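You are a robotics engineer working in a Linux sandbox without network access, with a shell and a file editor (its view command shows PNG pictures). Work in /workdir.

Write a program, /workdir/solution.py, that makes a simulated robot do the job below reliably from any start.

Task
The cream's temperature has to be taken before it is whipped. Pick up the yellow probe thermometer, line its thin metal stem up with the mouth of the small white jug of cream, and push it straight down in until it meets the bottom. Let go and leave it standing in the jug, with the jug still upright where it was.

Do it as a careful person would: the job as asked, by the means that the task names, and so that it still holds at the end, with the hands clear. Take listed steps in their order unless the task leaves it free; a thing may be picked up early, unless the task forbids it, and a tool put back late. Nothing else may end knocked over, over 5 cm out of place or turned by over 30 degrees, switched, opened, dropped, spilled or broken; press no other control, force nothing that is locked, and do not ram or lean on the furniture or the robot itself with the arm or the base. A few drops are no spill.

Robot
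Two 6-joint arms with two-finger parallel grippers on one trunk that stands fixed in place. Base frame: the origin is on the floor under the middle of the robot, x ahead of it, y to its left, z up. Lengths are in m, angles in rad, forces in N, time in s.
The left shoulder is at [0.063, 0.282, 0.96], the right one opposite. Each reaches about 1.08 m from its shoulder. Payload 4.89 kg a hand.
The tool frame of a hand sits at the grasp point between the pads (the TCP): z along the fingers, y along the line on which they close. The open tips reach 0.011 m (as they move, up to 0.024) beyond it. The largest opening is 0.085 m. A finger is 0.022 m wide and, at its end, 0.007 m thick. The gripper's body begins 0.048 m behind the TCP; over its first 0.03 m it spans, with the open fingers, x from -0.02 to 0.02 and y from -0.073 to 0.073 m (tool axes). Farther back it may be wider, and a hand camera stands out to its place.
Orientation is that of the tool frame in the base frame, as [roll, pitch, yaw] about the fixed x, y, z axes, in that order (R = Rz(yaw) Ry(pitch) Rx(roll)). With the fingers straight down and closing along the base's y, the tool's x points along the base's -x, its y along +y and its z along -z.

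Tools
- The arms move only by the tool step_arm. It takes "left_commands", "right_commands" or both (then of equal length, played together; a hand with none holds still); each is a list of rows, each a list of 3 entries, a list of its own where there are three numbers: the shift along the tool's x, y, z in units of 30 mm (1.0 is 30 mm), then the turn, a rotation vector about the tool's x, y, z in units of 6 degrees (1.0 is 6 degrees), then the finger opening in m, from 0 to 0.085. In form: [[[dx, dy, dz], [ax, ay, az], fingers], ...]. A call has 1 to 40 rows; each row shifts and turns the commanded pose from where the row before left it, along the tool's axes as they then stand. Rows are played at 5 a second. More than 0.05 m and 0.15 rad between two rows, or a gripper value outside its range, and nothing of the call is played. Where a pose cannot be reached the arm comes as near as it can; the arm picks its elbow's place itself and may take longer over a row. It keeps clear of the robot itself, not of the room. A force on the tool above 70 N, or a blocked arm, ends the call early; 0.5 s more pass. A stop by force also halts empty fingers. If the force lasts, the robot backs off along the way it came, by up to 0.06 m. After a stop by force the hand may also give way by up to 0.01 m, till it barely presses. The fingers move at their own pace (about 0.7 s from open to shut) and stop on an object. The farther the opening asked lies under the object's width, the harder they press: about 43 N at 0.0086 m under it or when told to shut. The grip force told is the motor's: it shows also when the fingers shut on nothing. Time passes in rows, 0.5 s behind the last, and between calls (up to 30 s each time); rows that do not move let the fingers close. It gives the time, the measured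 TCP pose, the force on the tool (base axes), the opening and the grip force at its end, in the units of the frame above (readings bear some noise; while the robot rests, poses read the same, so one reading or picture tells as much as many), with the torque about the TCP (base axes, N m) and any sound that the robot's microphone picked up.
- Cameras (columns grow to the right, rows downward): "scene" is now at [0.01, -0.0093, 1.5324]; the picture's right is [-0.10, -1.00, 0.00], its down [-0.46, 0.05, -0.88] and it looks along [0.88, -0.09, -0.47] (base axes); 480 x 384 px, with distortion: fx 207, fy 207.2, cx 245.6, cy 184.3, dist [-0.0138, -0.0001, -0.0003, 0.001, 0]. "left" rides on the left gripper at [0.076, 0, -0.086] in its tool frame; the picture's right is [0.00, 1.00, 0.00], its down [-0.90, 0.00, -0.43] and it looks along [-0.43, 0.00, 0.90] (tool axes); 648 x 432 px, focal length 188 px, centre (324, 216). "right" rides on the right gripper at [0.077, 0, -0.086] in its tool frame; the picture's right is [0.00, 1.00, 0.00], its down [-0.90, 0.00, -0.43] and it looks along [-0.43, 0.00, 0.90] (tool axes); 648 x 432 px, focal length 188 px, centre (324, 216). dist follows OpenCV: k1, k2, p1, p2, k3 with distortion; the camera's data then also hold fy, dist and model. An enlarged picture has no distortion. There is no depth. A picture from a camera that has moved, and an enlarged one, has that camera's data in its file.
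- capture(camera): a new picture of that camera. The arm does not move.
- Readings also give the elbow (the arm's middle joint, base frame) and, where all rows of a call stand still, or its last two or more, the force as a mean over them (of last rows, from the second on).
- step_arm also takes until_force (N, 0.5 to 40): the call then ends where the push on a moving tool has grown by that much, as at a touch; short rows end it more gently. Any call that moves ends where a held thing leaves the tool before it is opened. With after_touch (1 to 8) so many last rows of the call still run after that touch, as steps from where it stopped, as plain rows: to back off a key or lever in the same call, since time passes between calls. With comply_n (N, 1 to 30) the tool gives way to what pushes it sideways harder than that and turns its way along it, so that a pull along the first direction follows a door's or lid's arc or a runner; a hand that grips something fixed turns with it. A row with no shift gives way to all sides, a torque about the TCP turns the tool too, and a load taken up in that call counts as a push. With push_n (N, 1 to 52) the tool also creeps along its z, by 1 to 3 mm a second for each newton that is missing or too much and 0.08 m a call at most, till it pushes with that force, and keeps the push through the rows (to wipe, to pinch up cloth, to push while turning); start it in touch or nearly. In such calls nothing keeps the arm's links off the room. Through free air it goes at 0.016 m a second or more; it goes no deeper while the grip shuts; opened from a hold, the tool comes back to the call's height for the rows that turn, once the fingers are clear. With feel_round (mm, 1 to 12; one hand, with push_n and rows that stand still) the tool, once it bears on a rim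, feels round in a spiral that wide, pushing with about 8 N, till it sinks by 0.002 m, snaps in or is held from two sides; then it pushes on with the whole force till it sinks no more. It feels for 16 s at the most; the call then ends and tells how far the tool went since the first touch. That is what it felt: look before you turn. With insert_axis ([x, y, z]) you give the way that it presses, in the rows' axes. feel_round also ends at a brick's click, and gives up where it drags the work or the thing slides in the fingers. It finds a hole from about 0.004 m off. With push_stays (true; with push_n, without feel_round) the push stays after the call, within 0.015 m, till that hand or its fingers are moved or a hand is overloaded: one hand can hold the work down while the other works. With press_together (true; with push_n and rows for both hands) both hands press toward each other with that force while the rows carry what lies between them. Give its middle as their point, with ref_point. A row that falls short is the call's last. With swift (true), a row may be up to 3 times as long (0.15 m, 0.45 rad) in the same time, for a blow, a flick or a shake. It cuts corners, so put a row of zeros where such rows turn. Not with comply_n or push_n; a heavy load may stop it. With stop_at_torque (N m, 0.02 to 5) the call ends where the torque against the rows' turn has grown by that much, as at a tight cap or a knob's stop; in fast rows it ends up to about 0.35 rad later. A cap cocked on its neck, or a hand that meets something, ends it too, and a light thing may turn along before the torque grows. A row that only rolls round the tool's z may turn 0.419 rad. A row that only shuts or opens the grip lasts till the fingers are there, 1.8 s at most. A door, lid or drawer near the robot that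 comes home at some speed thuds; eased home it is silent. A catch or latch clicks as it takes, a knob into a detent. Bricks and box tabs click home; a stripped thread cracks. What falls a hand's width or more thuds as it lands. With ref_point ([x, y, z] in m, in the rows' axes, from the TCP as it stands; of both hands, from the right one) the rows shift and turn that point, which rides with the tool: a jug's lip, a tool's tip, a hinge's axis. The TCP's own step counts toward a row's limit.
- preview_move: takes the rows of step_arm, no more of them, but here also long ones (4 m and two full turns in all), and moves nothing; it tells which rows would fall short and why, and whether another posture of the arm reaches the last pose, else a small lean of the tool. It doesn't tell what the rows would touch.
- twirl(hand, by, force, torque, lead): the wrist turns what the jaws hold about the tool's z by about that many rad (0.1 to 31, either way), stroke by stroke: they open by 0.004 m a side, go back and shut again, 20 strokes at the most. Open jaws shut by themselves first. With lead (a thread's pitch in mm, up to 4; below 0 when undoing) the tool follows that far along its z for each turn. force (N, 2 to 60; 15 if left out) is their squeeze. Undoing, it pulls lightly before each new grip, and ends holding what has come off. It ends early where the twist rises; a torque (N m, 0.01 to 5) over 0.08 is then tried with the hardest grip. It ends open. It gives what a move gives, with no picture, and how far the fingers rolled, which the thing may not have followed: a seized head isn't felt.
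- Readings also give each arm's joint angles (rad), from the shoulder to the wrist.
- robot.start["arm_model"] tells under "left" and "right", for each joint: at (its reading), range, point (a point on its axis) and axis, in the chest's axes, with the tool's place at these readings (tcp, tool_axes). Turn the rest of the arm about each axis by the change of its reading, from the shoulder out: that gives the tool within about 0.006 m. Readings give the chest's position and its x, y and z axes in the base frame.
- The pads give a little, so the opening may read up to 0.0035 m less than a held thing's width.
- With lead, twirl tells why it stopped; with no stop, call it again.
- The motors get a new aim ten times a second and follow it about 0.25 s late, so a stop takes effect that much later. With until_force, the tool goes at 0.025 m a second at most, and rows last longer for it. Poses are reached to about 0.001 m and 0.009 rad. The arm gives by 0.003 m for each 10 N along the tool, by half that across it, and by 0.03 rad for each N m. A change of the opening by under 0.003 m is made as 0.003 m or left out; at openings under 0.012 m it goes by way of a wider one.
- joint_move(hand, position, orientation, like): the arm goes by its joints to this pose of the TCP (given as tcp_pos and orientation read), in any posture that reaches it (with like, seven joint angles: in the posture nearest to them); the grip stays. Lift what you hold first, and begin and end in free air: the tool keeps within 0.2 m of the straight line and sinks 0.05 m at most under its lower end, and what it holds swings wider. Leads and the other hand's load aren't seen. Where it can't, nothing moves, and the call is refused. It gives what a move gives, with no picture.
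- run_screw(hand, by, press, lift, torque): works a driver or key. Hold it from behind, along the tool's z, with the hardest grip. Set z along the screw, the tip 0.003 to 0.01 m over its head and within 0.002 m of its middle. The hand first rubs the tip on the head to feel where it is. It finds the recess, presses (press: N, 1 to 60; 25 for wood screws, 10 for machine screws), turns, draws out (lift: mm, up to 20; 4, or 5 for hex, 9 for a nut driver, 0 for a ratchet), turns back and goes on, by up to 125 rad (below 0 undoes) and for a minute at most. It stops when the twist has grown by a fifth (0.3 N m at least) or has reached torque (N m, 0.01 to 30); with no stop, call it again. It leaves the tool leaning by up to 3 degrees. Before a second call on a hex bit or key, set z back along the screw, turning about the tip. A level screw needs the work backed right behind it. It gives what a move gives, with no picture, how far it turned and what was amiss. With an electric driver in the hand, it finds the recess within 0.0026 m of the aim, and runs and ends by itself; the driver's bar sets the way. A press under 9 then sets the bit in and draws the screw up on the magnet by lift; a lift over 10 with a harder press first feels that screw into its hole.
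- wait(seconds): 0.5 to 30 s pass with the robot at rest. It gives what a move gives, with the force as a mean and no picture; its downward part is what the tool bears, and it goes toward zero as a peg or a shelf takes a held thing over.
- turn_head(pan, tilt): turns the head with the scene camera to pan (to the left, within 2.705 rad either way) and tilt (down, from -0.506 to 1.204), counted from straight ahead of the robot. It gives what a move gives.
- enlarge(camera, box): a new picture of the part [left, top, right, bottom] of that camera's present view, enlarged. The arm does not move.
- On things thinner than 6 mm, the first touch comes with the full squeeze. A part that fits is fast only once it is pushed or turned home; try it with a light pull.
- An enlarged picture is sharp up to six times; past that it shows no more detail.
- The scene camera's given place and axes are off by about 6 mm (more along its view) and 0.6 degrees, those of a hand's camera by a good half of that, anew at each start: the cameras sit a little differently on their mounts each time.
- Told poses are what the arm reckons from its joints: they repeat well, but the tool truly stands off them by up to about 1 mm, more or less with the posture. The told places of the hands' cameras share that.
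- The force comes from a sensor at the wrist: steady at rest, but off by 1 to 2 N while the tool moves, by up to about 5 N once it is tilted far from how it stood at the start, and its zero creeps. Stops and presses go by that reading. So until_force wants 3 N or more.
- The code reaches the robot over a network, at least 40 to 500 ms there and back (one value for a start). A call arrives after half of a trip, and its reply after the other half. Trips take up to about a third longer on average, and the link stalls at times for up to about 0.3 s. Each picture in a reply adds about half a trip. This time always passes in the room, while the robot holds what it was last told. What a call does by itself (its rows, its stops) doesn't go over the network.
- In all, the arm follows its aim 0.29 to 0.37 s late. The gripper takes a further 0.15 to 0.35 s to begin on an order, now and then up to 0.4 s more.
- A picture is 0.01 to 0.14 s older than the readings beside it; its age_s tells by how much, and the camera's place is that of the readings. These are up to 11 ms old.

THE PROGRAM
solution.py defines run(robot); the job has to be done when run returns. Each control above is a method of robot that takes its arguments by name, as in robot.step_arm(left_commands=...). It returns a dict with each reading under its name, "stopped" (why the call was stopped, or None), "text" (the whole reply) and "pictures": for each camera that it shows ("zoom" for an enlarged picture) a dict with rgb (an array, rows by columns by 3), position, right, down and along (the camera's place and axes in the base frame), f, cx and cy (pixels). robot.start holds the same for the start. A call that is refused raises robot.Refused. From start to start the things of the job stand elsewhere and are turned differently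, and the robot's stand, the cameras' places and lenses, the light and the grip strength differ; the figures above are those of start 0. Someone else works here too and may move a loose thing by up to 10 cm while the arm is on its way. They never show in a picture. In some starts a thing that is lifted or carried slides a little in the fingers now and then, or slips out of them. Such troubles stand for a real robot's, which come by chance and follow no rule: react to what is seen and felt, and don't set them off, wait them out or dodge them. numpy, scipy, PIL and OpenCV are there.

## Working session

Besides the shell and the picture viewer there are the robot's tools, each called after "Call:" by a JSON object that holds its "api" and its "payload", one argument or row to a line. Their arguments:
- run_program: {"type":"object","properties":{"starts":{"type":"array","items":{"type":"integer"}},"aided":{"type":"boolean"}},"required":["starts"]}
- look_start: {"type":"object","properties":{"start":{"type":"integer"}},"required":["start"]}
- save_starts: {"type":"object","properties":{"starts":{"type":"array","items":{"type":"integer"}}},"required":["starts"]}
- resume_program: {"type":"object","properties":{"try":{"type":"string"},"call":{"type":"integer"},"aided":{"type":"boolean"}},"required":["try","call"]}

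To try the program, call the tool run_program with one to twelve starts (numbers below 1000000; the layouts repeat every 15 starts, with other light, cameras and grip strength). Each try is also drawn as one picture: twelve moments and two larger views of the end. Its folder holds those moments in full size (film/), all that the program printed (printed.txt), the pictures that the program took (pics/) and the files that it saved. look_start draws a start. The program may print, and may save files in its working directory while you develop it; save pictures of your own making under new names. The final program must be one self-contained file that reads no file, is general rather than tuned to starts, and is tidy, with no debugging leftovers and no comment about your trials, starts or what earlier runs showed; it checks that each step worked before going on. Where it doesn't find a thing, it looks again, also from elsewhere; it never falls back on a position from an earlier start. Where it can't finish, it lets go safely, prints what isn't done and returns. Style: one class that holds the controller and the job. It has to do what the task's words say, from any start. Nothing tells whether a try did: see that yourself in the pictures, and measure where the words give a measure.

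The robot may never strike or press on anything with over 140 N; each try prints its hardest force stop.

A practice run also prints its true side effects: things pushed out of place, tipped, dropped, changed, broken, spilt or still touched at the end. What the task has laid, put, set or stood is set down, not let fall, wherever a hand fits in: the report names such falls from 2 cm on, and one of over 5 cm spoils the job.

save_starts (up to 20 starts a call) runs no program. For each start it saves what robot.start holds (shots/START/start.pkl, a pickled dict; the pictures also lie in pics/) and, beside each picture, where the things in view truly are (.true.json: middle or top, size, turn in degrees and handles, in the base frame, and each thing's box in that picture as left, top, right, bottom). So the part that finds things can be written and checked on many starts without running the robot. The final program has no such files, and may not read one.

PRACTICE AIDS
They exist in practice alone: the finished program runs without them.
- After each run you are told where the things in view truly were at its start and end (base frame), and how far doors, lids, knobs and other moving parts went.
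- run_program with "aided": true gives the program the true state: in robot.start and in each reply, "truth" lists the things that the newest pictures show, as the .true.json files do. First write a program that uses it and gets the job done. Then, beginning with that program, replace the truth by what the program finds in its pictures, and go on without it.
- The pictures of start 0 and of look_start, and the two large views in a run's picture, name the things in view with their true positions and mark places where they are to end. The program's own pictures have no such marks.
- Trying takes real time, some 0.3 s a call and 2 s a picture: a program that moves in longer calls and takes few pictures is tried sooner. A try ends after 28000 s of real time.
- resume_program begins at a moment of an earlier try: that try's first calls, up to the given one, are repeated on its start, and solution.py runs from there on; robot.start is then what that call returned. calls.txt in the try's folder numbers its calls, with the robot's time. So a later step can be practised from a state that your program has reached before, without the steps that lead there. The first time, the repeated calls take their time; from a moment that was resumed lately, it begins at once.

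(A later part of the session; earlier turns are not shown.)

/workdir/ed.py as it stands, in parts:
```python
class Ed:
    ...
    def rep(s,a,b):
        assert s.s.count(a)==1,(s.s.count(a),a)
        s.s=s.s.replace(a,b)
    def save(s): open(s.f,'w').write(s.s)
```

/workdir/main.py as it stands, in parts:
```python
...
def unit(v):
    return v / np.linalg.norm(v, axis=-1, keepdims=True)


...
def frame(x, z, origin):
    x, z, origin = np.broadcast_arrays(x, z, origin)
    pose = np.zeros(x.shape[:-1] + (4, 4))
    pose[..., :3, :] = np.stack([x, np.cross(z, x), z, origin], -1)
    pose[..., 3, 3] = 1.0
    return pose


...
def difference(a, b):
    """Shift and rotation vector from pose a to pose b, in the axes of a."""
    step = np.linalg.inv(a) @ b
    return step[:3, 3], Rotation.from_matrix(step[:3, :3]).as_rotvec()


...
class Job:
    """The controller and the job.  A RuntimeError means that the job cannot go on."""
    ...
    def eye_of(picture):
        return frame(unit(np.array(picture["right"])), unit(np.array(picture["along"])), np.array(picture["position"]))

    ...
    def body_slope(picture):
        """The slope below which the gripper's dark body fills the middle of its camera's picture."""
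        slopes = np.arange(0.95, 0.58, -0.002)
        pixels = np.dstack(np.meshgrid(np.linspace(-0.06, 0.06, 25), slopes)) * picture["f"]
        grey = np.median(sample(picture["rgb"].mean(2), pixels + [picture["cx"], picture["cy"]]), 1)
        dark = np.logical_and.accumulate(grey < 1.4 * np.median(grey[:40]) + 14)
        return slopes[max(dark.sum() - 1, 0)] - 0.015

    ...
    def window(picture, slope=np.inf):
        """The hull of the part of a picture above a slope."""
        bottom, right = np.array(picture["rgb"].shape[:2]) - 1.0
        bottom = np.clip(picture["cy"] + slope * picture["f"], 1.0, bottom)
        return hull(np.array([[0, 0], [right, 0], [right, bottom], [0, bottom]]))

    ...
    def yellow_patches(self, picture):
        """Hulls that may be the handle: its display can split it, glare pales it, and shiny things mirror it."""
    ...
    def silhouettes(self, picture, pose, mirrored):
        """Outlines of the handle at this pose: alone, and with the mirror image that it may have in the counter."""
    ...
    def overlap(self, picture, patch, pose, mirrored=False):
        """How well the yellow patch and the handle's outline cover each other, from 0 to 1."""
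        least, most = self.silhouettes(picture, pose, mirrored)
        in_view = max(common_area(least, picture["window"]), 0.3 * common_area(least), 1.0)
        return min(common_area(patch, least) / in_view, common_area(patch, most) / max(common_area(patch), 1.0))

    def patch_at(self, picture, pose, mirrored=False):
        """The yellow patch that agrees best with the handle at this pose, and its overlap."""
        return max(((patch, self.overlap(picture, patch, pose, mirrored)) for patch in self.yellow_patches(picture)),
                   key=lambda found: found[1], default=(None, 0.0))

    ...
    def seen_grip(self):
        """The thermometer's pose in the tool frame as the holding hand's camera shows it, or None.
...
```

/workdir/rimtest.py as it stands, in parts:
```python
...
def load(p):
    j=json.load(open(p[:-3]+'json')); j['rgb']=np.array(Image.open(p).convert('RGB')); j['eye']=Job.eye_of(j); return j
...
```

```bash
cd /workdir && sed -n '683,818p' main.py
```

```text
    # ------------------------------------------------------------------ looking round

    def front(self):
        """An x that is surely over the counter: as near as anything was seen standing on it."""
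        feet = [thing[0] - shape[0] for thing, shape in ((self.jug, JUG), (self.dredger, DREDGER), (self.bowl, BOWL))
                if thing is not None]
        return min(feet, default=0.8) + 0.02

    def look_at(self, target, reach, hands=HANDS, tried=0):
        """Bring a hand's camera over a point, as steeply as it reaches, and take a picture."""
        pitch, swing, away = (v.reshape(-1, 1) for v in np.meshgrid(
            np.radians([0, 15, 30, 45, 60]), np.radians([-45, -20, 0, 20, 45]), [0.14, 0.18, 0.24]))
        options = []
        for hand in hands:
            out = target - SHOULDER[hand]
            ahead = level(np.arctan2(out[1], out[0]) + swing[:, 0])
            z, x = np.sin(pitch) * ahead - np.cos(pitch) * UP, -np.cos(pitch) * ahead - np.sin(pitch) * UP
            poses = frame(x, z, target - (away + 0.05 * tried) * z - (0.04 - 0.05 * tried) * x)
            ease = self.ease(hand, self.joints_for(hand, poses))
            merit = (np.minimum(ease, 0.9) - (0.4 * pitch + 0.1 * np.abs(swing) + away)[:, 0]
                     - 0.1 * np.linalg.norm(target - self.tool(hand)[:3, 3]))
            options += [(m, hand, pose) for m, e, pose in zip(merit, ease, poses) if e > 0.4]
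        for _, hand, pose in sorted(options, key=lambda option: -option[0])[:4]:
            self.park(HANDS[hand == "left"])
            self.fingers[hand] = WIDE
            if self.travel(hand, pose):
                return self.view(hand, corners(target, [reach, reach, 0.0]))
        return None

    def looks(self, guess, height, reach):
        """Pictures, each with the point it is aimed at: twice at a guessed place, then along the counter."""
        places = [] if guess is None else [(guess, 0), (guess, 1)]
        places += [(np.array([x, y, height]), 1) for x, y in ((0.85, 0.3), (0.85, 0.0), (0.85, -0.22), (1.05, 0.15))]
        for target, tried in places:
            picture = self.look_at(target, reach + 0.08 * tried, tried=tried)
            if picture is not None:
                yield target, picture

    def survey(self):
        """Find the things from the head, with both arms out of the way."""
        for hand in HANDS:
            self.park(hand)
        self.lens["scene"] = self.robot.capture(camera="scene")["pictures"]["scene"]
        picture = self.panorama()
        self.jug = self.find_jug(picture, 0.93, 0.1, (0.3, 0.45))
        self.find_obstacles(picture)
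        self.probe = self.find_probe(picture, close=False)
        return picture

    def find_obstacles(self, picture):
        self.dredger = self.find_on_counter(picture, DREDGER, 0.95, 0.05, (0.3, 0.45), 0.42, walls=0.4, avoid=self.jug)
        bowl = self.find_on_counter(picture, BOWL, 0.9, -0.45, (0.2, 0.18), 0.25)
        self.bowl = self.bowl if bowl is None else bowl

    def measure_jug(self, picture):
        """Measure the jug from a hand, and turn the head camera's axes so that it agrees."""
        from_head = self.jug
        for target, close in self.looks(from_head, self.counter + JUG[1], 0.17):
            self.jug = self.find_jug(close, *target[:2], (0.2, 0.2))
            if self.jug is not None:
                break
            self.jug = from_head
        else:
            raise RuntimeError("the jug was not found standing upright")
        if from_head is not None and np.linalg.norm(self.jug - from_head) < 0.05:
            eye = self.eye("scene")[:3, 3]
            turn = Rotation.from_rotvec(np.cross(unit(from_head - eye), unit(self.jug - eye)))
            self.head_fix = turn.as_matrix() @ self.head_fix
        self.find_obstacles(dict(picture, eye=self.eye("scene")))

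    def measure_probe(self):
        guess = None if self.probe is None else self.probe[:3, 3]
        for _, picture in self.looks(guess, self.counter, 0.2):
            pose = self.find_probe(picture)
            if pose is not None:
                self.probe, self.probe_seen = pose, True
                if self.dredger is not None:
                    dredger = self.find_on_counter(picture, DREDGER, *self.dredger[:2], (0.03, 0.03), 0.5, walls=0.4)
                    self.dredger = self.dredger if dredger is None else dredger
                return
        raise RuntimeError("the thermometer was not found")

    # ------------------------------------------------------------------ planning

    @staticmethod
    def grip_for(tilt, along, roll=0.0):
        """Fingers tilted toward the tip and rolled to a side, camera on the tip's side, ends just off the counter."""
        x, y, z = Rotation.from_euler("YX", [-tilt, np.pi + roll]).as_matrix().T
        height = (-FINGER_TIP * z[2] + FINGER_HALF_WIDTH * abs(x[2]) + 0.023 * abs(y[2])
                  + 0.002 - HANDLE_WIDTH / 2)
        return np.linalg.inv(frame(x, z, np.array([along, 0.0, 0.0]) + height / z[2] * z))

    def grasp_ease(self, hand, probe, grip):
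        pose = probe @ np.linalg.inv(grip)
        return self.work_ease(hand, backed(pose, STAND_OFF), pose, shifted(pose, STAND_OFF * UP))

    def plan_push(self, hand, grip, headings=None):
        """The best way to put the thermometer in the jug: (merit, its heading, the way that it will lean)."""
        headings = np.radians(np.arange(90, 271, 7.5)) if headings is None else headings
        heading, toward = np.meshgrid(headings, np.radians(np.arange(0, 360, 15.0)), indexing="ij")
        toward = toward + heading
        to_tool = np.linalg.inv(grip)
        above = self.upright(self.jug + HOVER * UP, heading[:, :1]) @ to_tool
        way = [self.leaning(heading, toward, share) @ to_tool for share in (0.0, 0.5, 1.0)]
        ease = self.work_ease(hand, above, *way, backed(way[-1], STAND_OFF))

        _, middles, radii = self.posture(hand, self.joints_for(hand, above))
        sight = unit(self.eye("scene")[:3, 3] - self.jug)
        off_sight = (np.linalg.norm(np.cross(middles - self.jug, sight), axis=-1) - radii).min(-1)
        hidden = np.clip(1 - np.nan_to_num(off_sight) / 0.04, 0, 1.5)
        merit = np.where(ease > USABLE, ease - 0.25 * hidden + 0.05 * np.cos(4 * (toward - heading)), -9.0)
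        best = np.unravel_index(merit.argmax(), merit.shape)
        return merit[best], heading[best], toward[best]

    def final_grips(self):
        """(merit, hand, grip) of the grips with which the thermometer can be pushed into the jug."""
        found = []
        for hand, tilt, along in itertools.product(HANDS, (5, 12, 20, 30, 40), (-0.03, -0.02, -0.007)):
            grip = self.grip_for(np.radians(tilt), along)
            merit = self.plan_push(hand, grip)[0]
            if merit > -9 and self.shows_butt(hand, grip):
                found.append((merit - 0.003 * abs(tilt - 22) - 6 * abs(along + 0.022), hand, grip))
        return found

    def grips(self, alongs, rolls, ways=(1, -1), tilts=range(-55, 56, 5)):
        """All grips of these kinds, and how awkward each is.  Way -1 has the camera on the side of the handle."""
        kinds = [kind for kind in itertools.product(tilts, alongs, rolls, ways) if kind[0] * kind[3] > -35]
        grips = [np.diag([way, way, 1.0, 1.0]) @ self.grip_for(np.radians(tilt), along, np.radians(roll))
                 for tilt, along, roll, way in kinds]
        return np.array(grips), np.abs(kinds) @ [0.006, 2.0, 0.01, 0.0]

    def usable_grasps(self, grips, awkward):
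        """(hand, grip) for those of the grips that can take the thermometer where it lies, the best first."""
        options = []
        for hand in HANDS:
            ease = self.grasp_ease(hand, self.probe, grips)
```

```bash
cd /workdir && sed -n '1098,1170p' main.py; cat dbg.py; cat mk.sh; cat grip_big.py; cat grip_test.py; cat t1.py
```

```text
    def put_in_jug(self):
        for _ in range(3):
            heading = self.line_up()
            if heading is not None and self.push_in():
                self.rest_on_rim(heading)
            if heading is None or self.holder is None:
                break
        self.misses += self.holder is not None

    def take_stock(self):
        """Find the jug and the thermometer anew.  True if the job is seen to be done."""
        left_at = self.jug
        picture = self.survey()
        if left_at is None or self.jug is None or np.linalg.norm(self.jug - left_at) > 0.015:
            self.measure_jug(picture)
        else:
            self.jug = left_at
        if self.left_standing is None or self.probe is None or not self.is_in_jug(self.probe):
            self.measure_probe()
        if self.left_standing is None or not self.is_in_jug(self.probe):
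            self.left_standing = None
            return False
        if np.linalg.norm(self.jug - left_at) > 0.03:
            raise RuntimeError("the thermometer stands in the jug, but the jug has moved")
        return True

    def work(self):
        self.now = self.robot.turn_head(pan=0.0, tilt=0.58)
        for hand in HANDS:
            self.straight(hand, self.rest_pose(hand), 0.03)
        for _ in range(16):
            if not self.probe_seen and self.take_stock():
                return
            plan = self.plan_grasp()
            if plan is None:
                self.drag_clear()
            elif self.pick_up(*plan) and plan[2]:
                self.put_in_jug()
            if self.holder is not None:
                self.lay_down(self.final_grips())
            if self.holder is not None:
                raise RuntimeError("no free place was found to lay the thermometer down")
        raise RuntimeError("too many attempts failed")

    def run(self):
        try:
            self.work()
            trouble = None
        except (RuntimeError, self.robot.Refused) as error:
            trouble = error
        try:
            if self.holder is not None:
                self.lay_down(None)
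            if self.holder is not None:
                self.set_down()
            for hand in HANDS:
                self.park(hand)
        except (RuntimeError, self.robot.Refused) as error:
            trouble = trouble or error
        if trouble is None:
            print("Done: the thermometer stands on the bottom of the jug, resting against its rim.")
        else:
            print(f"Not done: the thermometer was not left standing in the jug as asked ({trouble}).")


def run(robot):
    Job(robot).run()


# ======== DEBUG (development only)
import functools, time as _time
np.set_printoptions(precision=4, suppress=True, linewidth=200)
_depth=[0]
_LOG=[]
_print=print
def _dprint(*a): _LOG.append(' '.join(str(x) for x in a))
def _fmt(v):
    if isinstance(v,np.ndarray):
        if v.shape==(4,4):
            return 'P[%.4f %.4f %.4f|x %.3f %.3f %.3f|z %.2f %.2f %.2f]'%(*v[:3,3],*v[:3,0],*v[:3,2])
        if v.size<8: return str(v)
        return 'arr%s'%(v.shape,)
    if isinstance(v,dict): return 'pic'
    if isinstance(v,(tuple,list)): return '('+', '.join(_fmt(x) for x in v[:6])+')'
    if isinstance(v,(float,np.floating)): return '%.4f'%v
    if callable(v): return 'fn'
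    return str(v)
def _truth(rep):
    t=rep.get('truth') if isinstance(rep,dict) else None
    if not t: return ''
    t=t['things'] if isinstance(t,dict) else t
    out=[]
    for th in t:
        if th['name']=='probe thermometer':
            out.append('TH %s yaw %s tilt %s ft %s'%(th['centre'],th.get('yaw'),th.get('tilt'),th.get('foot_top_z')))
        if th['name']=='cream jug':
            out.append('JUG %s'%(th['top'],))
    return ' ; '.join(out)
class _Robot:
    def __init__(s,r): s._r=r; s.n=0; s.start=r.start; s.Refused=r.Refused
    def __getattr__(s,name):
        f=getattr(s._r,name)
        def g(**k):
            s.n+=1
            rep=f(**k); s.last=rep
            pad='  '*_depth[0]
            if name=='step_arm':
                h='left' if 'left_commands' in k else 'right'
                _dprint(pad+'#%d t=%.1f %s %d rows -> %s F%s op %.4f %s'%(s.n,rep['time'],h,len(k[h+'_commands']),np.array(rep[h+'_tcp_pos']),np.round(rep[h+'_contact_force'],1),rep[h+'_opening'],('STOP '+str(rep['stopped'])[:90]) if rep['stopped'] else ''), *[l[:120] for l in rep['text'].split('\n') if 'sound' in l.lower() or 'short' in l.lower()])
            else:
                _dprint(pad+'#%d %s %s %s'%(s.n,name,k,_truth(rep)))
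            return rep
        return g
def _wrap(name):
    f=getattr(Job,name)
    @functools.wraps(f)
    def g(self,*a,**k):
        big=name in _BIG
        if big: _dprint('  '*_depth[0]+'> '+name,_fmt(a)); _depth[0]+=1
        t=_time.process_time()
        try: r=f(self,*a,**k)
        finally:
            if big: _depth[0]-=1
        dt=_time.process_time()-t
        _dprint('  '*_depth[0]+'< '+name,'' if big else _fmt([x for x in a if not isinstance(x,dict)][:2]) if name in _ARGS else '','=',_fmt(r),('(%.1fs)'%dt if dt>0.7 else ''),('grip '+_fmt(self.grip)) if name in('check_grip','measure_grip') else '')
        return r
    setattr(Job,name,g)
_BIG=[n for n in 'take_stock measure_jug measure_probe pick_up drag_clear lay_down line_up push_in rest_on_rim lift_out set_down'.split() if hasattr(Job,n)]
_ARGS=['find_rim','travel']
for _n in _BIG+[n for n in 'find_rim find_lying find_leaning stem_sign seen_grip check_grip measure_grip feel_counter plan_grasp travel plan_lean'.split() if hasattr(Job,n)]: _wrap(_n)
_DUMPS=[]
_fr=Job.find_rim
def _find_rim(self,picture,shape,middle,reach,**k):
    if self.holder and picture['eye'][0,3]>0.3:
        rep=self.robot.last
        _DUMPS.append((picture,self.tool(self.holder)@self.grip,self.jug.copy(),rep.get('truth')))
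    return _fr(self,picture,shape,middle,reach,**k)
Job.find_rim=_find_rim
def run(robot):
    r=_Robot(robot)
    try:
        Job(r).run()
    finally:
        import pickle; pickle.dump(_DUMPS,open('dumps.pkl','wb'))
        open('log.txt','w').write('\n'.join(_LOG)+'\n')
        print('calls',r.n,'picks',sum('> pick_up' in l for l in _LOG),'drags',sum('> drag_clear' in l for l in _LOG),'lays',sum('> lay_down' in l for l in _LOG),'pushes',sum('> push_in' in l for l in _LOG))
cat main.py dbg.py > solution.py
import pickle, numpy as np, sys, main as M
items=pickle.load(open('/workdir/grip_set.pkl','rb')); R=pickle.load(open('/workdir/gt_main.pkl','rb'))
for it,(r,o) in zip(items,R):
    if r is None: continue
    d=M.difference(it['prior'],r); a=np.degrees(d[1][1])
    if abs(a)>2.5 and '025_start8' not in it['files'][0]: print(it['files'][0][5:],it['learn'],it['prior'][:3,3].round(3),it['prior'][:3,0].round(2),round(o,2),np.round(d[0]*1000,1),round(a,1), it['line'].split('yaw')[-1][:35])
import sys, pickle, json, importlib, cv2, numpy as np
from multiprocessing import Pool
M=importlib.import_module(sys.argv[1])
items=pickle.load(open('grip_set.pkl','rb'))
mount=M.frame(np.array([0,1.0,0]),M.unit(np.array([-0.43,0,0.90])),np.array([0.076,0,-0.086]))
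def one(it):
    pics=[]
    f=it['files'][0].rsplit('/',1)[0]+'/000_%s.'%it['hand']; p=json.load(open(f+'json')); p['rgb']=cv2.imread(f+'png'); body=M.Job.body_slope(p)
    for f in it['files']:
        p=json.load(open(f[:-3]+'json')); p['rgb']=cv2.imread(f)[...,::-1].copy()
        e=M.Job.eye_of(p); e[:3,:3]=M.Rotation.from_matrix(e[:3,:3]).as_matrix()
        p['eye']=e; p['window']=M.Job.window(p,body); pics.append(p)
    j=M.Job.__new__(M.Job); j.counter=0.87; j.holder=it['hand']; j.grip=it['prior']; j.mount={it['hand']:mount}
    tool=pics[0]['eye']@np.linalg.inv(mount)
    j.tool=lambda h:tool; q=list(pics); j.view=lambda *a:q.pop(0)
    ov=[]; o=j.overlap
    def ovl(*a,**k):
        r=o(*a,**k); ov.append(r); return r
    j.overlap=ovl
    fe=j.far_edge; nf=[]
    def far(*a):
        v=fe(*a); nf.append(v is not None); return v
    j.far_edge=far
    r=j.seen_grip()
    if nf and not nf[0]:
        if it['prior'][0,0]>0 and it['prior'][0,3]>0.003: print('  nofar',it['files'][0],it['learn'],it['prior'][:3,3].round(3),it['prior'][:3,0].round(2),flush=True)
        return None,1.0
    return r,ov[-1] if ov else 1
if __name__=='__main__':
    with Pool(6) as p: R=p.map(one,items)
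    pickle.dump(R,open('gt_%s.pkl'%sys.argv[1],'wb'))
    ov=np.array([r[1] for r in R]); print(len(R),'none',sum(r[0] is None for r in R),np.percentile(ov,[1,5,10,25,50]).round(3))
    for it,(r,o) in zip(items,R):
        if o<0.85:
            d=M.difference(it['prior'],r) if r is not None else None
            print(it['files'][0],it['learn'],it['prior'][:3,3].round(3),it['prior'][:3,0].round(2),round(o,2),d and (np.round(d[0]*1000,1),np.degrees(d[1][1]).round(1)))
import cv2, numpy as np, json, sys
from main import *
out=[]
for f in sys.argv[1:]:
    rgb=cv2.imread(f)[...,::-1].copy()
    a,p=Job.yellowness({'rgb':rgb})
    vis=np.zeros_like(rgb)
    vis[p>0.15]=(0,0,255); vis[p>0.22]=(0,255,0); vis[p>0.35]=(255,255,0); vis[p>0.5]=(255,0,0)
    out.append(np.hstack([rgb,vis]))
cv2.imwrite('m.png',np.vstack(out)[...,::-1])
```

```bash
cd /workdir && OMP_NUM_THREADS=1 python3 grip_big.py; python3 t1.py runs/022_start4/pics/116_zoom.png runs/025_start3/pics/078_zoom.png runs/025_start3/pics/128_zoom.png; python3 -c "
import cv2;print(cv2.imread('m.png').shape)"
```

```text
021_start1/pics/035_zoom.png False [0.013 0.    0.02 ] [-0.81 -0.   -0.58] 0.91 [ 1.2 -3.6 -3.2] 4.9  90.0 tilt 6 ft [0.916, 0.966] ; JU
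022_start11/pics/093_zoom.png False [ 0.011 -0.     0.02 ] [ 0.94 -0.    0.34] 0.95 [ 4.9  0.3 -3.5] 3.0  -48.0 tilt 88 ft [1.007, 1.268] ; 
022_start14/pics/086_zoom.png False [ 0.009 -0.     0.018] [ 0.92 -0.    0.39] 0.91 [ 3.5  3.2 -3.8] -2.8  167.0 tilt 87 ft [1.004, 1.265] ; 
022_start14/pics/091_zoom.png False [ 0.008 -0.001  0.024] [ 0.93 -0.    0.38] 0.95 [-0.3  2.6 -0.5] -2.7  165.0 tilt 87 ft [1.005, 1.266] ; 
022_start14/pics/095_zoom.png False [ 0.009 -0.     0.02 ] [ 0.92 -0.    0.39] 0.92 [ 2.9  3.  -2.4] -2.7  175.0 tilt 87 ft [1.004, 1.265] ; 
022_start14/pics/101_zoom.png False [ 0.009 -0.     0.02 ] [ 0.92 -0.    0.39] 0.91 [ 3.   2.9 -2.3] -2.7  175.0 tilt 87 ft [0.874, 1.134] ; 
022_start4/pics/116_zoom.png False [0.018 0.    0.023] [0.93 0.   0.38] 0.89 [8.5 0.2 2.3] 21.1  165.0 tilt 90 ft [1.006, 1.267] ; 
022_start4/pics/122_zoom.png False [0.018 0.    0.024] [0.93 0.   0.36] 0.94 [-0.5 -0.9 -0.3] 3.3  164.0 tilt 90 ft [0.874, 1.134] ; 
025_start0/pics/146_zoom.png False [0.005 0.004 0.031] [0.96 0.   0.27] 0.92 [0.4 0.4 1.1] 3.2  -4.0 tilt 93 ft [0.874, 1.135] ; J
025_start13/pics/087_zoom.png False [ 0.012 -0.     0.015] [ 1.   -0.    0.09] 0.9 [  5.   -1.7 -11. ] 10.2  -13.0 tilt 100 ft [1.001, 1.262] ;
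025_start13/pics/153_zoom.png False [0.012 0.002 0.02 ] [0.87 0.   0.49] 0.98 [4.6 0.2 0.6] 3.8  -16.0 tilt 95 ft [0.873, 1.134] ; 
025_start3/pics/078_zoom.png False [-0.013  0.     0.019] [0.97 0.   0.26] 0.86 [-4.2  2.3  0.5] 9.1  -86.0 tilt 90 ft [1.012, 1.272] ; 
025_start3/pics/084_zoom.png False [-0.013  0.     0.019] [0.97 0.   0.26] 0.81 [-4.1  2.2  0.8] 8.7  -69.0 tilt 90 ft [0.874, 1.134] ; 
025_start3/pics/128_zoom.png False [0.008 0.001 0.021] [0.97 0.   0.22] 0.94 [ 3.2  1.3 -1.3] 5.8  -48.0 tilt 90 ft [1.007, 1.268]
025_start3/pics/132_zoom.png False [ 0.01  -0.     0.026] [0.95 0.   0.32] 0.91 [ 4.   1.8 -0.6] 11.1  132.0 tilt 90 ft [1.009, 1.27]
025_start3/pics/141_zoom.png False [ 0.01  -0.     0.026] [0.95 0.   0.32] 0.94 [ 4.1  1.6 -0.4] 11.1  139.0 tilt 91 ft [1.009, 1.27]
025_start3/pics/149_zoom.png False [ 0.01  -0.     0.025] [0.95 0.   0.31] 0.92 [ 4.9  1.7 -0.9] 12.6  123.0 tilt 90 ft [1.009, 1.27]
025_start3/pics/157_zoom.png False [ 0.013 -0.     0.024] [0.95 0.   0.31] 0.95 [ 4.6 -0.1  4.2] -3.8  -45.0 tilt 90 ft [0.931, 0.969] ; 
025_start3/pics/205_zoom.png False [0.013 0.    0.024] [ 0.92 -0.    0.38] 0.87 [3.9 2.  7.4] 16.9  109.0 tilt 90 ft [0.874, 1.134] ; 
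025_start7/pics/191_zoom.png True [ 0.011 -0.001  0.03 ] [0.94 0.   0.34] 0.95 [ 0.5 -0.5  1.4] 2.6  -133.0 tilt 58 ft [0.867, 1.098] ;
025_start7/pics/194_zoom.png False [ 0.011 -0.001  0.03 ] [0.94 0.   0.34] 0.83 [-3.9 -2.7  6.5] -8.2  164.0 tilt 87 ft [0.88, 1.141] ; J
025_start7/pics/198_zoom.png False [0.015 0.001 0.034] [0.84 0.   0.54] 0.92 [-10.4  -0.6   6.3] -20.2  164.0 tilt 87 ft [1.009, 1.271] ; 
026_start22/pics/108_zoom.png True [0.028 0.    0.039] [-0.82 -0.   -0.57] 0.95 [ 0.8 -2.4  1.4] -6.7  -113.0 tilt 0 ft [0.87, 0.894] ; J
026_start23/pics/038_zoom.png False [ 0.02  -0.     0.014] [ 0.99 -0.    0.12] 0.92 [ 0.2  5.8 -2.2] -2.5  -126.0 tilt 87 ft [1.008, 1.269] ;
026_start26/pics/082_zoom.png False [ 0.022 -0.     0.02 ] [ 0.75 -0.    0.66] 0.93 [ 5.7 -0.5 -3.9] 4.4  -106.0 tilt 10 ft [0.92, 0.99] ; J
026_start26/pics/124_zoom.png False [ 0.021 -0.     0.022] [0.79 0.   0.61] 0.91 [-0.1  0.1 -8.6] -7.9  163.0 tilt 83 ft [1.004, 1.265] ; 
(1296, 1296, 3)
```

View /workdir/m.png

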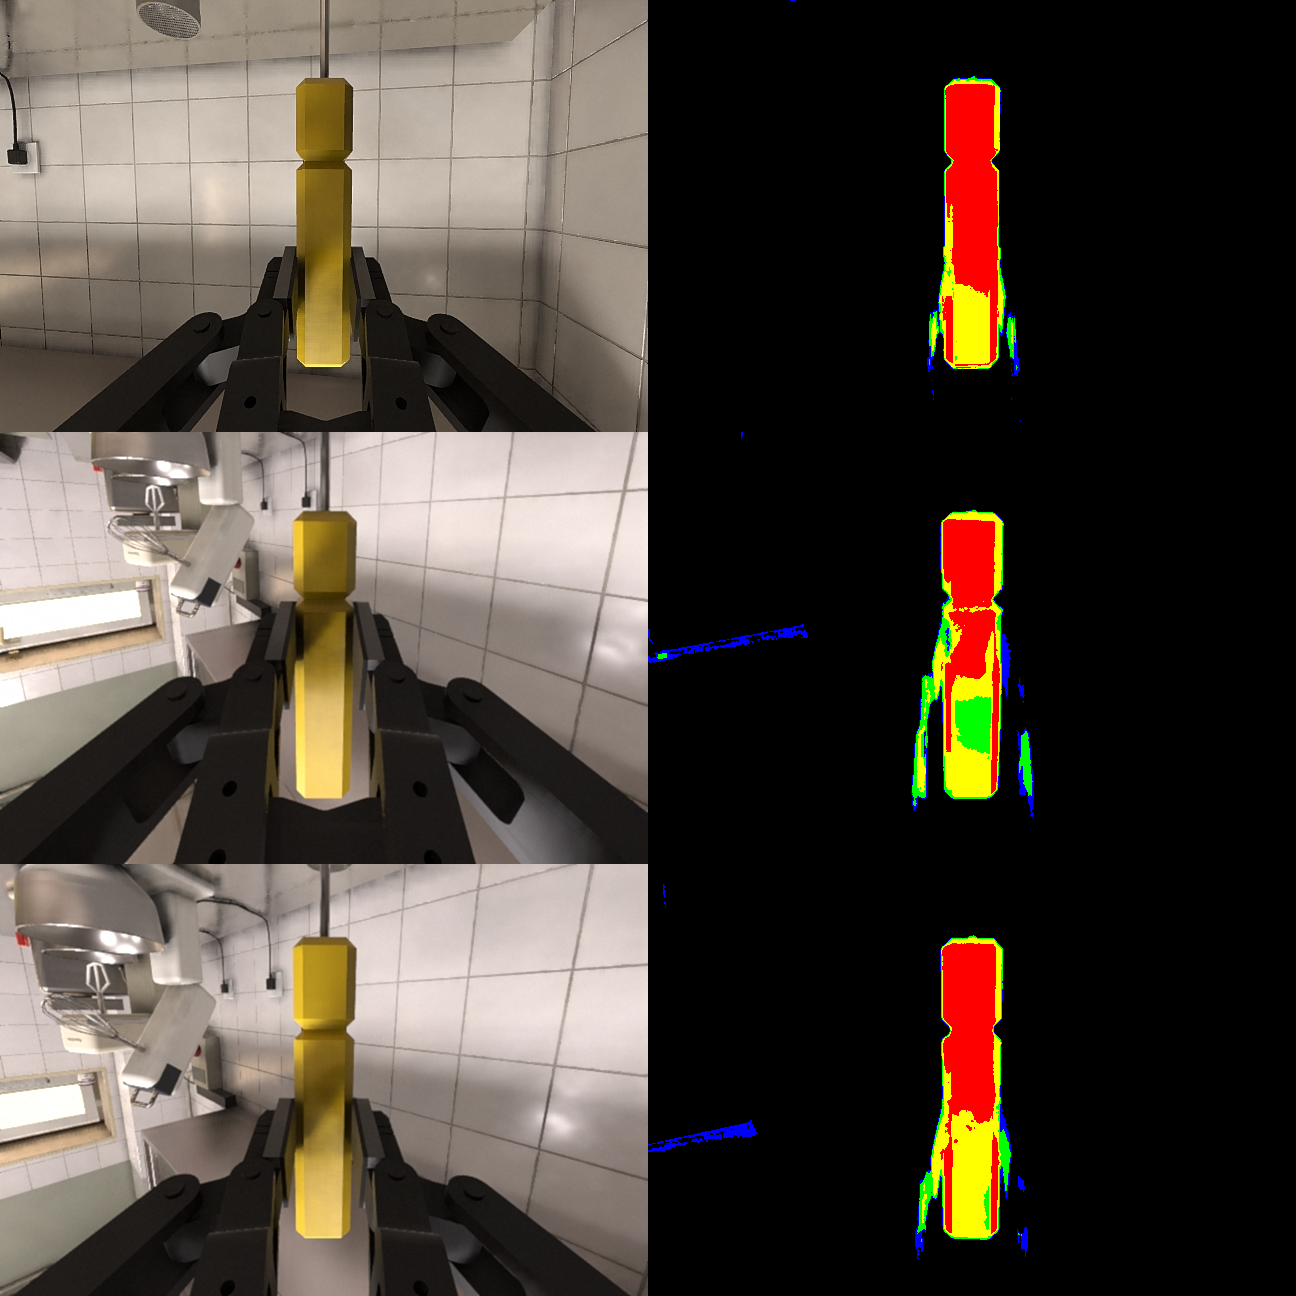

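```bash
cd /workdir && cat > t2.py <<'EOF'
import sys, pickle, json, cv2, numpy as np
import main as M
items=pickle.load(open('grip_set.pkl','rb'))
mount=M.frame(np.array([0,1.0,0]),M.unit(np.array([-0.43,0,0.90])),np.array([0.076,0,-0.086]))
out=[]
for key in sys.argv[1:]:
    it=[i for i in items if key in i['files'][0]][0]
    pics=[]
    f=it['files'][0].rsplit('/',1)[0]+'/000_%s.'%it['hand']; p=json.load(open(f+'json')); p['rgb']=cv2.imread(f+'png'); body=M.Job.body_slope(p)
    for f in it['files']:
        p=json.load(open(f[:-3]+'json')); p['rgb']=cv2.imread(f)[...,::-1].copy()
        e=M.Job.eye_of(p); e[:3,:3]=M.Rotation.from_matrix(e[:3,:3]).as_matrix()
        p['eye']=e; p['window']=M.Job.window(p,body); pics.append(p)
    j=M.Job.__new__(M.Job); j.counter=0.87; j.holder=it['hand']; j.grip=it['prior']; j.mount={it['hand']:mount}
    tool=pics[0]['eye']@np.linalg.inv(mount)
    j.tool=lambda h:tool; q=list(pics); j.view=lambda *a:q.pop(0)
    calls=[]; fh=j.fit_handle
    def fit(o,*a,**k):
        r=fh(o,*a,**k); calls.append((o,r)); return r
    j.fit_handle=fit
    r=j.seen_grip()
    ims=[p['rgb'].copy() for p in pics]
    for p,im in zip(pics,ims):
        cv2.polylines(im,[(j.silhouettes(p,tool@it['prior'],False)[0]*8).astype(np.int32)],True,(0,0,255),1,cv2.LINE_AA,3)
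        cv2.polylines(im,[(j.silhouettes(p,calls[-1][1],False)[0]*8).astype(np.int32)],True,(255,0,0),1,cv2.LINE_AA,3)
        cv2.polylines(im,[p['window'].astype(np.int32)],True,(0,255,255),1)
        for pp,pts in calls[-1][0]:
            if pp is p:
                for x,y in pts: im[int(round(y))%432,int(round(x))%648]=(0,255,0)
    d=M.difference(it['prior'],np.linalg.inv(tool)@calls[-1][1]); print(key,(d[0]*1000).round(1),np.degrees(d[1][1]).round(1),len(calls[-1][0][1][1]) if len(calls)>1 else None)
    out.append(np.hstack(ims))
cv2.imwrite('m.png',np.vstack(out)[...,::-1])
EOF
python3 t2.py 022_start4/pics/116 025_start3/pics/078 025_start3/pics/132
```

```text
022_start4/pics/116 [8.5 0.2 2.3] 21.1 226
025_start3/pics/078 [-4.2  2.3  0.5] 9.1 272
025_start3/pics/132 [ 4.   1.8 -0.6] 11.1 315
```

View /workdir/m.png

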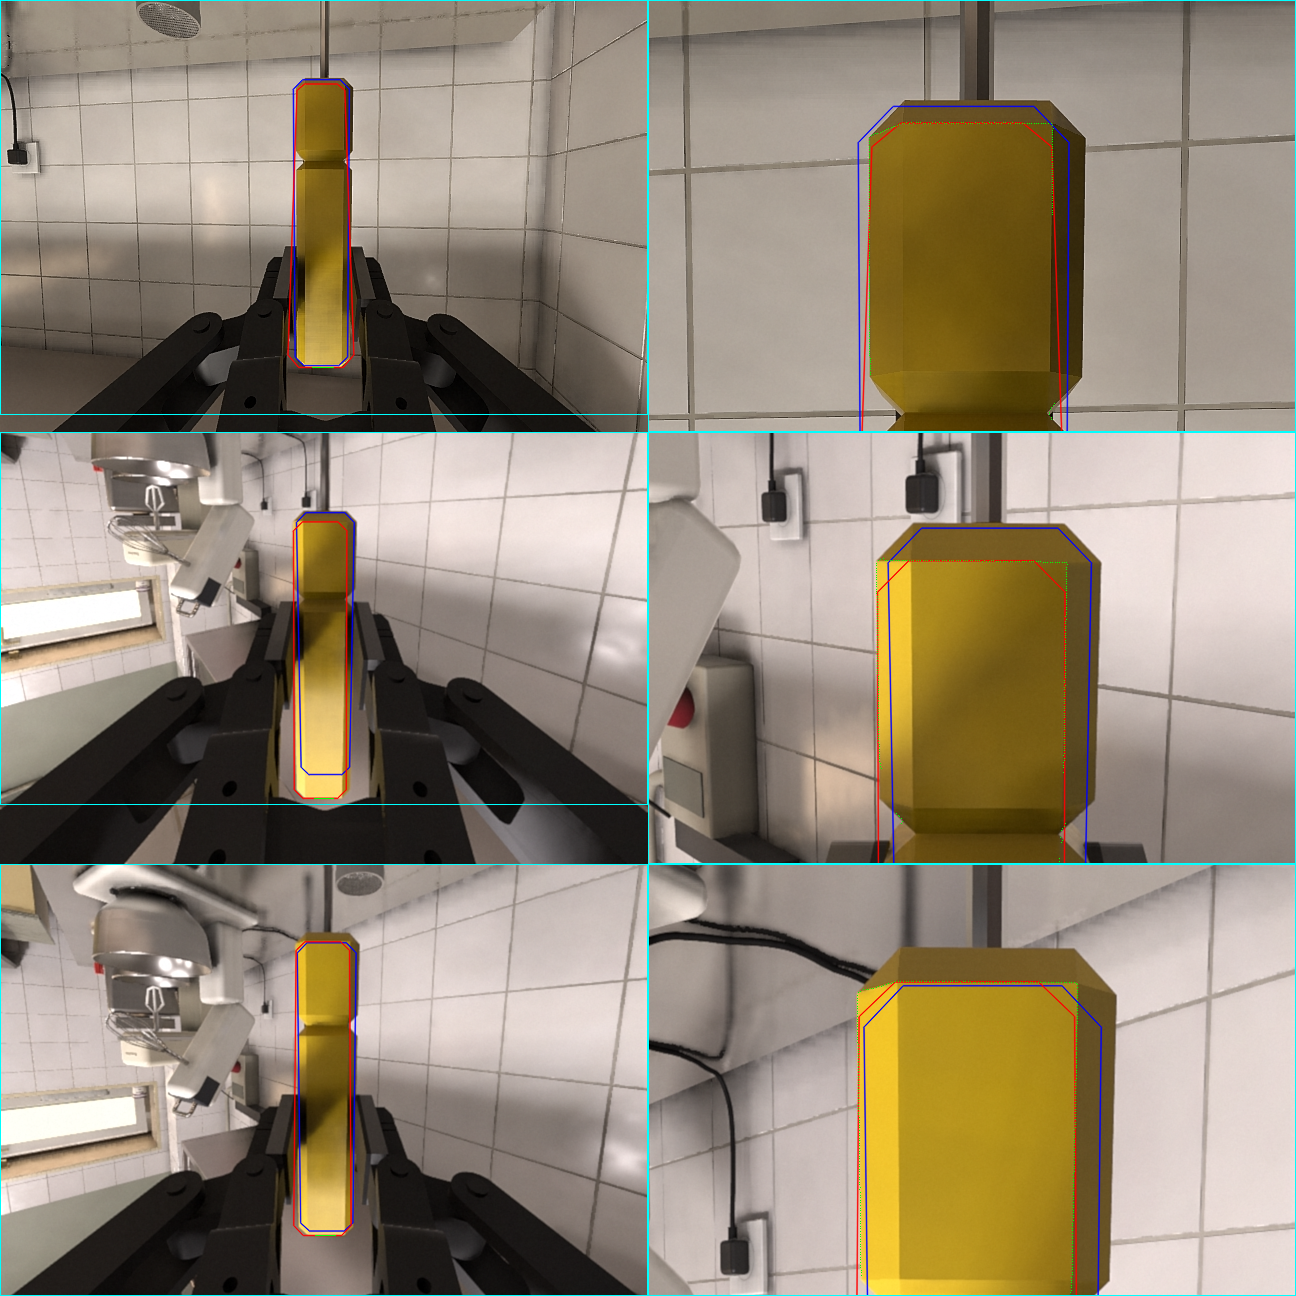

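```bash
cd /workdir && cp main.py main_v6.py && cat ed.py && cat grip_seq.py grip_learn.py && python3 - <<'EOF'
from ed import Ed
e=Ed()
e.rep('''    def patch_at(self, picture, pose, mirrored=False):
        """The yellow patch that agrees best with the handle at this pose, and its overlap."""
        return max(((patch, self.overlap(picture, patch, pose, mirrored)) for patch in self.yellow_patches(picture)),
                   key=lambda found: found[1], default=(None, 0.0))
''','''    def patch_at(self, picture, pose, mirrored=False, enough=1.0):
        """The yellow patch that agrees best with the handle at this pose, and its overlap.

        Of those with enough overlap it is the first, which has the most of the handle's shaded bevels.
        """
        return max(((patch, self.overlap(picture, patch, pose, mirrored)) for patch in self.yellow_patches(picture)),
                   key=lambda found: min(found[1], enough), default=(None, 0.0))
''')
e.rep('''self.patch_at(close, rough)[0], self.far_edge''','''self.patch_at(close, rough, enough=0.6)[0], self.far_edge''')
e.save()
EOF
OMP_NUM_THREADS=1 python3 grip_test.py main | tail -30; python3 grip_big.py; python3 grip_seq.py main | tail; python3 grip_learn.py main | tail
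```

```text
class Ed:
    def __init__(s,f='main.py'): s.f=f;s.s=open(f).read()
    def between(s,a,b,new):
        assert s.s.count(a)==1,(s.s.count(a),a)
        i=s.s.index(a);j=s.s.index(b,i);s.s=s.s[:i]+new+s.s[j:]
    def rep(s,a,b):
        assert s.s.count(a)==1,(s.s.count(a),a)
        s.s=s.s.replace(a,b)
    def save(s): open(s.f,'w').write(s.s)
import pickle, numpy as np, sys, main as M
items=pickle.load(open('grip_set.pkl','rb'))
for n in sys.argv[1:]:
    R=pickle.load(open('gt_%s.pkl'%n,'rb')); ref=None; E=[]; L=[]
    for it,(r,o) in zip(items,R):
        g=it['prior']
        if it['learn']:
            ref=r if g[0,0]>0.7 and g[0,3]>0.003 and g[2,0]>0.05 and 'tilt 0' in it['line'] else None
            if ref is not None: L.append(np.degrees(M.difference(g,r)[1][1]))
            continue
        if ref is None or r is None: continue
        f=np.array([[0.06,0,0.008]]); mv=np.linalg.norm(M.carry(r,f)-M.carry(ref,f))*1000
        a=np.degrees(M.difference(ref,r)[1][1])
        if mv<2: E.append(a)
        if (mv<2 and abs(a)>1.0) or (mv>=2 and '-v' in n): print('  ',it['files'][0],'front moved %.1f pitch %.1f'%(mv,a))
    print(n,len(E),'sd %.2f'%np.std(E),'max %.1f'%np.abs(E).max(),'learn %.2f sd %.2f'%(np.mean(L),np.std(L)))
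import pickle, numpy as np, sys, main as M
items=pickle.load(open('grip_set.pkl','rb'))
R=[pickle.load(open('gt_%s.pkl'%n,'rb')) for n in sys.argv[1:]]
rows=[]
for i,it in enumerate(items):
    g=it['prior']
    if it['learn'] and g[0,0]>0 and g[0,3]>0.003 and 'tilt 0' in it['line']:
        s='%s tilt %2.0f x %.3f '%(it['files'][0][5:],np.degrees(np.arcsin(g[2,0])),g[0,3]); v=[]
        for r in R:
            if r[i][0] is None: s+=' None'; v.append(np.nan); continue
            d=M.difference(g,r[i][0]); s+=' | %5.1f %5.1f %5.1f  %5.1f'%(*d[0]*1000,np.degrees(d[1][1])); v.append(np.degrees(d[1][1]))
        rows.append((g[2,0],s,v))
for r in sorted(rows): print(r[1])
V=np.array([r[2] for r in rows]); print(np.nanmean(V,0),np.nanstd(V,0))
  nofar runs/025_start13/pics/132_zoom.png False [0.008 0.002 0.019] [0.89 0.   0.45]
  nofar runs/025_start0/pics/097_zoom.png True [ 0.011 -0.     0.024] [ 0.86 -0.    0.51]
  nofar runs/025_start13/pics/203_zoom.png False [0.009 0.002 0.019] [0.89 0.   0.46]
  nofar runs/025_start13/pics/135_zoom.png False [0.008 0.002 0.019] [0.89 0.   0.45]
  nofar runs/025_start13/pics/139_zoom.png False [0.008 0.002 0.019] [0.89 0.   0.45]
  nofar runs/025_start0/pics/100_zoom.png False [ 0.011 -0.     0.024] [ 0.86 -0.    0.51]
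  nofar runs/025_start13/pics/143_zoom.png False [0.011 0.002 0.019] [0.88 0.   0.48]
  nofar runs/025_start0/pics/105_zoom.png False [ 0.011 -0.     0.024] [ 0.86 -0.    0.51]
  nofar runs/025_start13/pics/148_zoom.png False [0.012 0.002 0.02 ] [0.87 0.   0.49]
  nofar runs/025_start0/pics/109_zoom.png False [0.011 0.    0.025] [ 0.85 -0.    0.53]
  nofar runs/025_start13/pics/182_zoom.png True [0.008 0.002 0.019] [0.89 0.   0.45]
  nofar runs/025_start13/pics/185_zoom.png False [0.008 0.002 0.019] [0.89 0.   0.45]
  nofar runs/025_start13/pics/189_zoom.png False [0.008 0.002 0.019] [0.89 0.   0.45]
  nofar runs/025_start13/pics/193_zoom.png False [0.009 0.002 0.017] [0.87 0.   0.48]
  nofar runs/025_start8/pics/191_zoom.png True [0.008 0.    0.026] [0.79 0.   0.61]
  nofar runs/025_start8/pics/194_zoom.png False [0.008 0.    0.026] [0.79 0.   0.61]
  nofar runs/025_start8/pics/198_zoom.png False [0.008 0.    0.026] [0.79 0.   0.61]
  nofar runs/026_start16/pics/112_zoom.png True [0.007 0.    0.019] [0.94 0.   0.34]
  nofar runs/025_start8/pics/202_zoom.png False [0.008 0.    0.026] [0.79 0.   0.61]
  nofar runs/026_start16/pics/115_zoom.png False [0.007 0.    0.019] [0.94 0.   0.34]
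  nofar runs/025_start8/pics/207_zoom.png False [0.008 0.    0.026] [0.79 0.   0.61]
318 none 93 [0.716 0.886 0.905 0.931 0.959]
runs/025_start3/pics/078_zoom.png False [-0.013  0.     0.019] [0.97 0.   0.26] 0.8 (array([ 0. ,  0.2, 11.4]), np.float64(0.3))
runs/025_start3/pics/084_zoom.png False [-0.013  0.     0.019] [0.97 0.   0.26] 0.74 (array([ 0.1,  0.2, 11.3]), np.float64(0.3))
runs/025_start3/pics/136_zoom.png False [ 0.009 -0.001  0.038] [0.96 0.   0.28] 0.71 (array([-1.5, -1.4, 18.2]), np.float64(-0.4))
runs/025_start3/pics/145_zoom.png False [ 0.009 -0.001  0.037] [0.96 0.   0.28] 0.71 (array([-1.5, -1.4, 18. ]), np.float64(-0.6))
runs/025_start3/pics/153_zoom.png False [ 0.009 -0.001  0.037] [0.96 0.   0.29] 0.71 (array([ 1. , -1.3, 18. ]), np.float64(-1.5))
runs/025_start3/pics/205_zoom.png False [0.013 0.    0.024] [ 0.92 -0.    0.38] 0.84 (array([-2.9, -0.1, 10.7]), np.float64(-0.8))
runs/025_start7/pics/194_zoom.png False [ 0.011 -0.001  0.03 ] [0.94 0.   0.34] 0.83 (array([-3.9, -2.7,  6.5]), np.float64(-8.2))
runs/026_start16/pics/058_zoom.png False [ 0.016 -0.002  0.07 ] [-0.78 -0.   -0.62] 0.66 None
021_start1/pics/035_zoom.png False [0.013 0.    0.02 ] [-0.81 -0.   -0.58] 0.91 [ 1.2 -3.6 -3.2] 4.9  90.0 tilt 6 ft [0.916, 0.966] ; JU
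022_start11/pics/093_zoom.png False [ 0.011 -0.     0.02 ] [ 0.94 -0.    0.34] 0.95 [ 4.9  0.3 -3.5] 3.0  -48.0 tilt 88 ft [1.007, 1.268] ; 
022_start14/pics/086_zoom.png False [ 0.009 -0.     0.018] [ 0.92 -0.    0.39] 0.91 [ 3.5  3.2 -3.8] -2.8  167.0 tilt 87 ft [1.004, 1.265] ; 
022_start14/pics/095_zoom.png False [ 0.009 -0.     0.02 ] [ 0.92 -0.    0.39] 0.92 [ 2.9  3.  -2.4] -2.7  175.0 tilt 87 ft [1.004, 1.265] ; 
022_start14/pics/101_zoom.png False [ 0.009 -0.     0.02 ] [ 0.92 -0.    0.39] 0.91 [ 3.   2.9 -2.3] -2.7  175.0 tilt 87 ft [0.874, 1.134] ; 
025_start0/pics/146_zoom.png False [0.005 0.004 0.031] [0.96 0.   0.27] 0.91 [0.9 0.4 1.6] 3.3  -4.0 tilt 93 ft [0.874, 1.135] ; J
025_start0/pics/188_zoom.png False [0.01  0.003 0.028] [0.96 0.   0.28] 0.92 [1.  0.3 1.6] 3.4  -23.0 tilt 92 ft [0.874, 1.135] ; 
025_start0/pics/191_zoom.png False [0.01  0.003 0.029] [0.95 0.   0.3 ] 0.92 [1.  0.3 1.8] 2.6  -22.0 tilt 92 ft [1.004, 1.265] ; 
025_start13/pics/087_zoom.png False [ 0.012 -0.     0.015] [ 1.   -0.    0.09] 0.9 [  5.   -1.7 -11. ] 10.2  -13.0 tilt 100 ft [1.001, 1.262] ;
025_start13/pics/153_zoom.png False [0.012 0.002 0.02 ] [0.87 0.   0.49] 0.98 [4.6 0.2 0.6] 3.8  -16.0 tilt 95 ft [0.873, 1.134] ; 
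025_start3/pics/128_zoom.png False [0.008 0.001 0.021] [0.97 0.   0.22] 0.88 [4.8 0.6 2.8] 3.0  -48.0 tilt 90 ft [1.007, 1.268]
025_start3/pics/132_zoom.png False [ 0.01  -0.     0.026] [0.95 0.   0.32] 0.87 [ 0.8 -0.3  6.6] -2.8  132.0 tilt 90 ft [1.009, 1.27]
025_start3/pics/141_zoom.png False [ 0.01  -0.     0.026] [0.95 0.   0.32] 0.86 [ 0.8 -0.5  6.8] -2.9  139.0 tilt 91 ft [1.009, 1.27]
025_start3/pics/157_zoom.png False [ 0.013 -0.     0.024] [0.95 0.   0.31] 0.94 [ 4.6 -0.1  4.2] -3.9  -45.0 tilt 90 ft [0.931, 0.969] ; 
025_start7/pics/191_zoom.png True [ 0.011 -0.001  0.03 ] [0.94 0.   0.34] 0.9 [-3.3 -1.8  5.5] -7.1  -133.0 tilt 58 ft [0.867, 1.098] ;
025_start7/pics/194_zoom.png False [ 0.011 -0.001  0.03 ] [0.94 0.   0.34] 0.83 [-3.9 -2.7  6.5] -8.2  164.0 tilt 87 ft [0.88, 1.141] ; J
025_start7/pics/198_zoom.png False [0.015 0.001 0.034] [0.84 0.   0.54] 0.92 [-10.4  -0.6   6.3] -20.2  164.0 tilt 87 ft [1.009, 1.271] ; 
026_start22/pics/108_zoom.png True [0.028 0.    0.039] [-0.82 -0.   -0.57] 0.95 [ 0.8 -2.4  1.4] -6.7  -113.0 tilt 0 ft [0.87, 0.894] ; J
026_start23/pics/038_zoom.png False [ 0.02  -0.     0.014] [ 0.99 -0.    0.12] 0.92 [ 0.2  5.8 -2.2] -2.5  -126.0 tilt 87 ft [1.008, 1.269] ;
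026_start26/pics/082_zoom.png False [ 0.022 -0.     0.02 ] [ 0.75 -0.    0.66] 0.93 [ 5.7 -0.5 -3.9] 4.4  -106.0 tilt 10 ft [0.92, 0.99] ; J
026_start26/pics/124_zoom.png False [ 0.021 -0.     0.022] [0.79 0.   0.61] 0.91 [-0.1  0.1 -8.6] -7.9  163.0 tilt 83 ft [1.004, 1.265] ; 
   runs/025_start8/pics/106_zoom.png front moved 1.4 pitch 1.3
   runs/026_start19/pics/086_zoom.png front moved 0.7 pitch 1.2
main 76 sd 0.37 max 1.3 learn -0.20 sd 0.33
026_start16/pics/088_zoom.png tilt 20 x 0.019  |   1.3   1.0  -4.1   -0.6
022_start9/pics/091_zoom.png tilt 20 x 0.011  |   0.9  -0.4   1.7   -0.2
026_start21/pics/028_zoom.png tilt 20 x 0.018  |   2.1   0.6  -4.6   -0.5
025_start8/pics/094_zoom.png tilt 30 x 0.010  |  -2.3   0.5  -3.5   -0.1
026_start26/pics/116_zoom.png tilt 30 x 0.018  |  -0.8  -0.1  -1.6   -0.5
021_start6/pics/028_zoom.png tilt 30 x 0.010  |  -0.6  -0.6   1.2   -0.2
025_start0/pics/097_zoom.png tilt 30 x 0.011  None
026_start26/pics/074_zoom.png tilt 30 x 0.017  |  -0.8  -0.5  -1.4   -0.4
026_start20/pics/030_zoom.png tilt 40 x 0.015  |  -3.8  -0.7   3.1   -1.2
[-0.19775687] [0.32774362]
```

```bash
cd /workdir && python3 - <<'EOF'
from ed import Ed
e=Ed()
e.rep('''if self.overlap(whole, patch, pose) > 0.7 else None''','''if self.patch_at(whole, pose)[1] > 0.7 else None''')
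e.save()
EOF
python3 t2.py 025_start7/pics/191 025_start7/pics/194 025_start3/pics/136
```

```text
025_start7/pics/191 [-3.3 -1.8  5.5] -7.1 242
025_start7/pics/194 [-3.9 -2.7  6.5] -8.2 222
025_start3/pics/136 [-1.5 -1.4 18.2] -0.4 304
```

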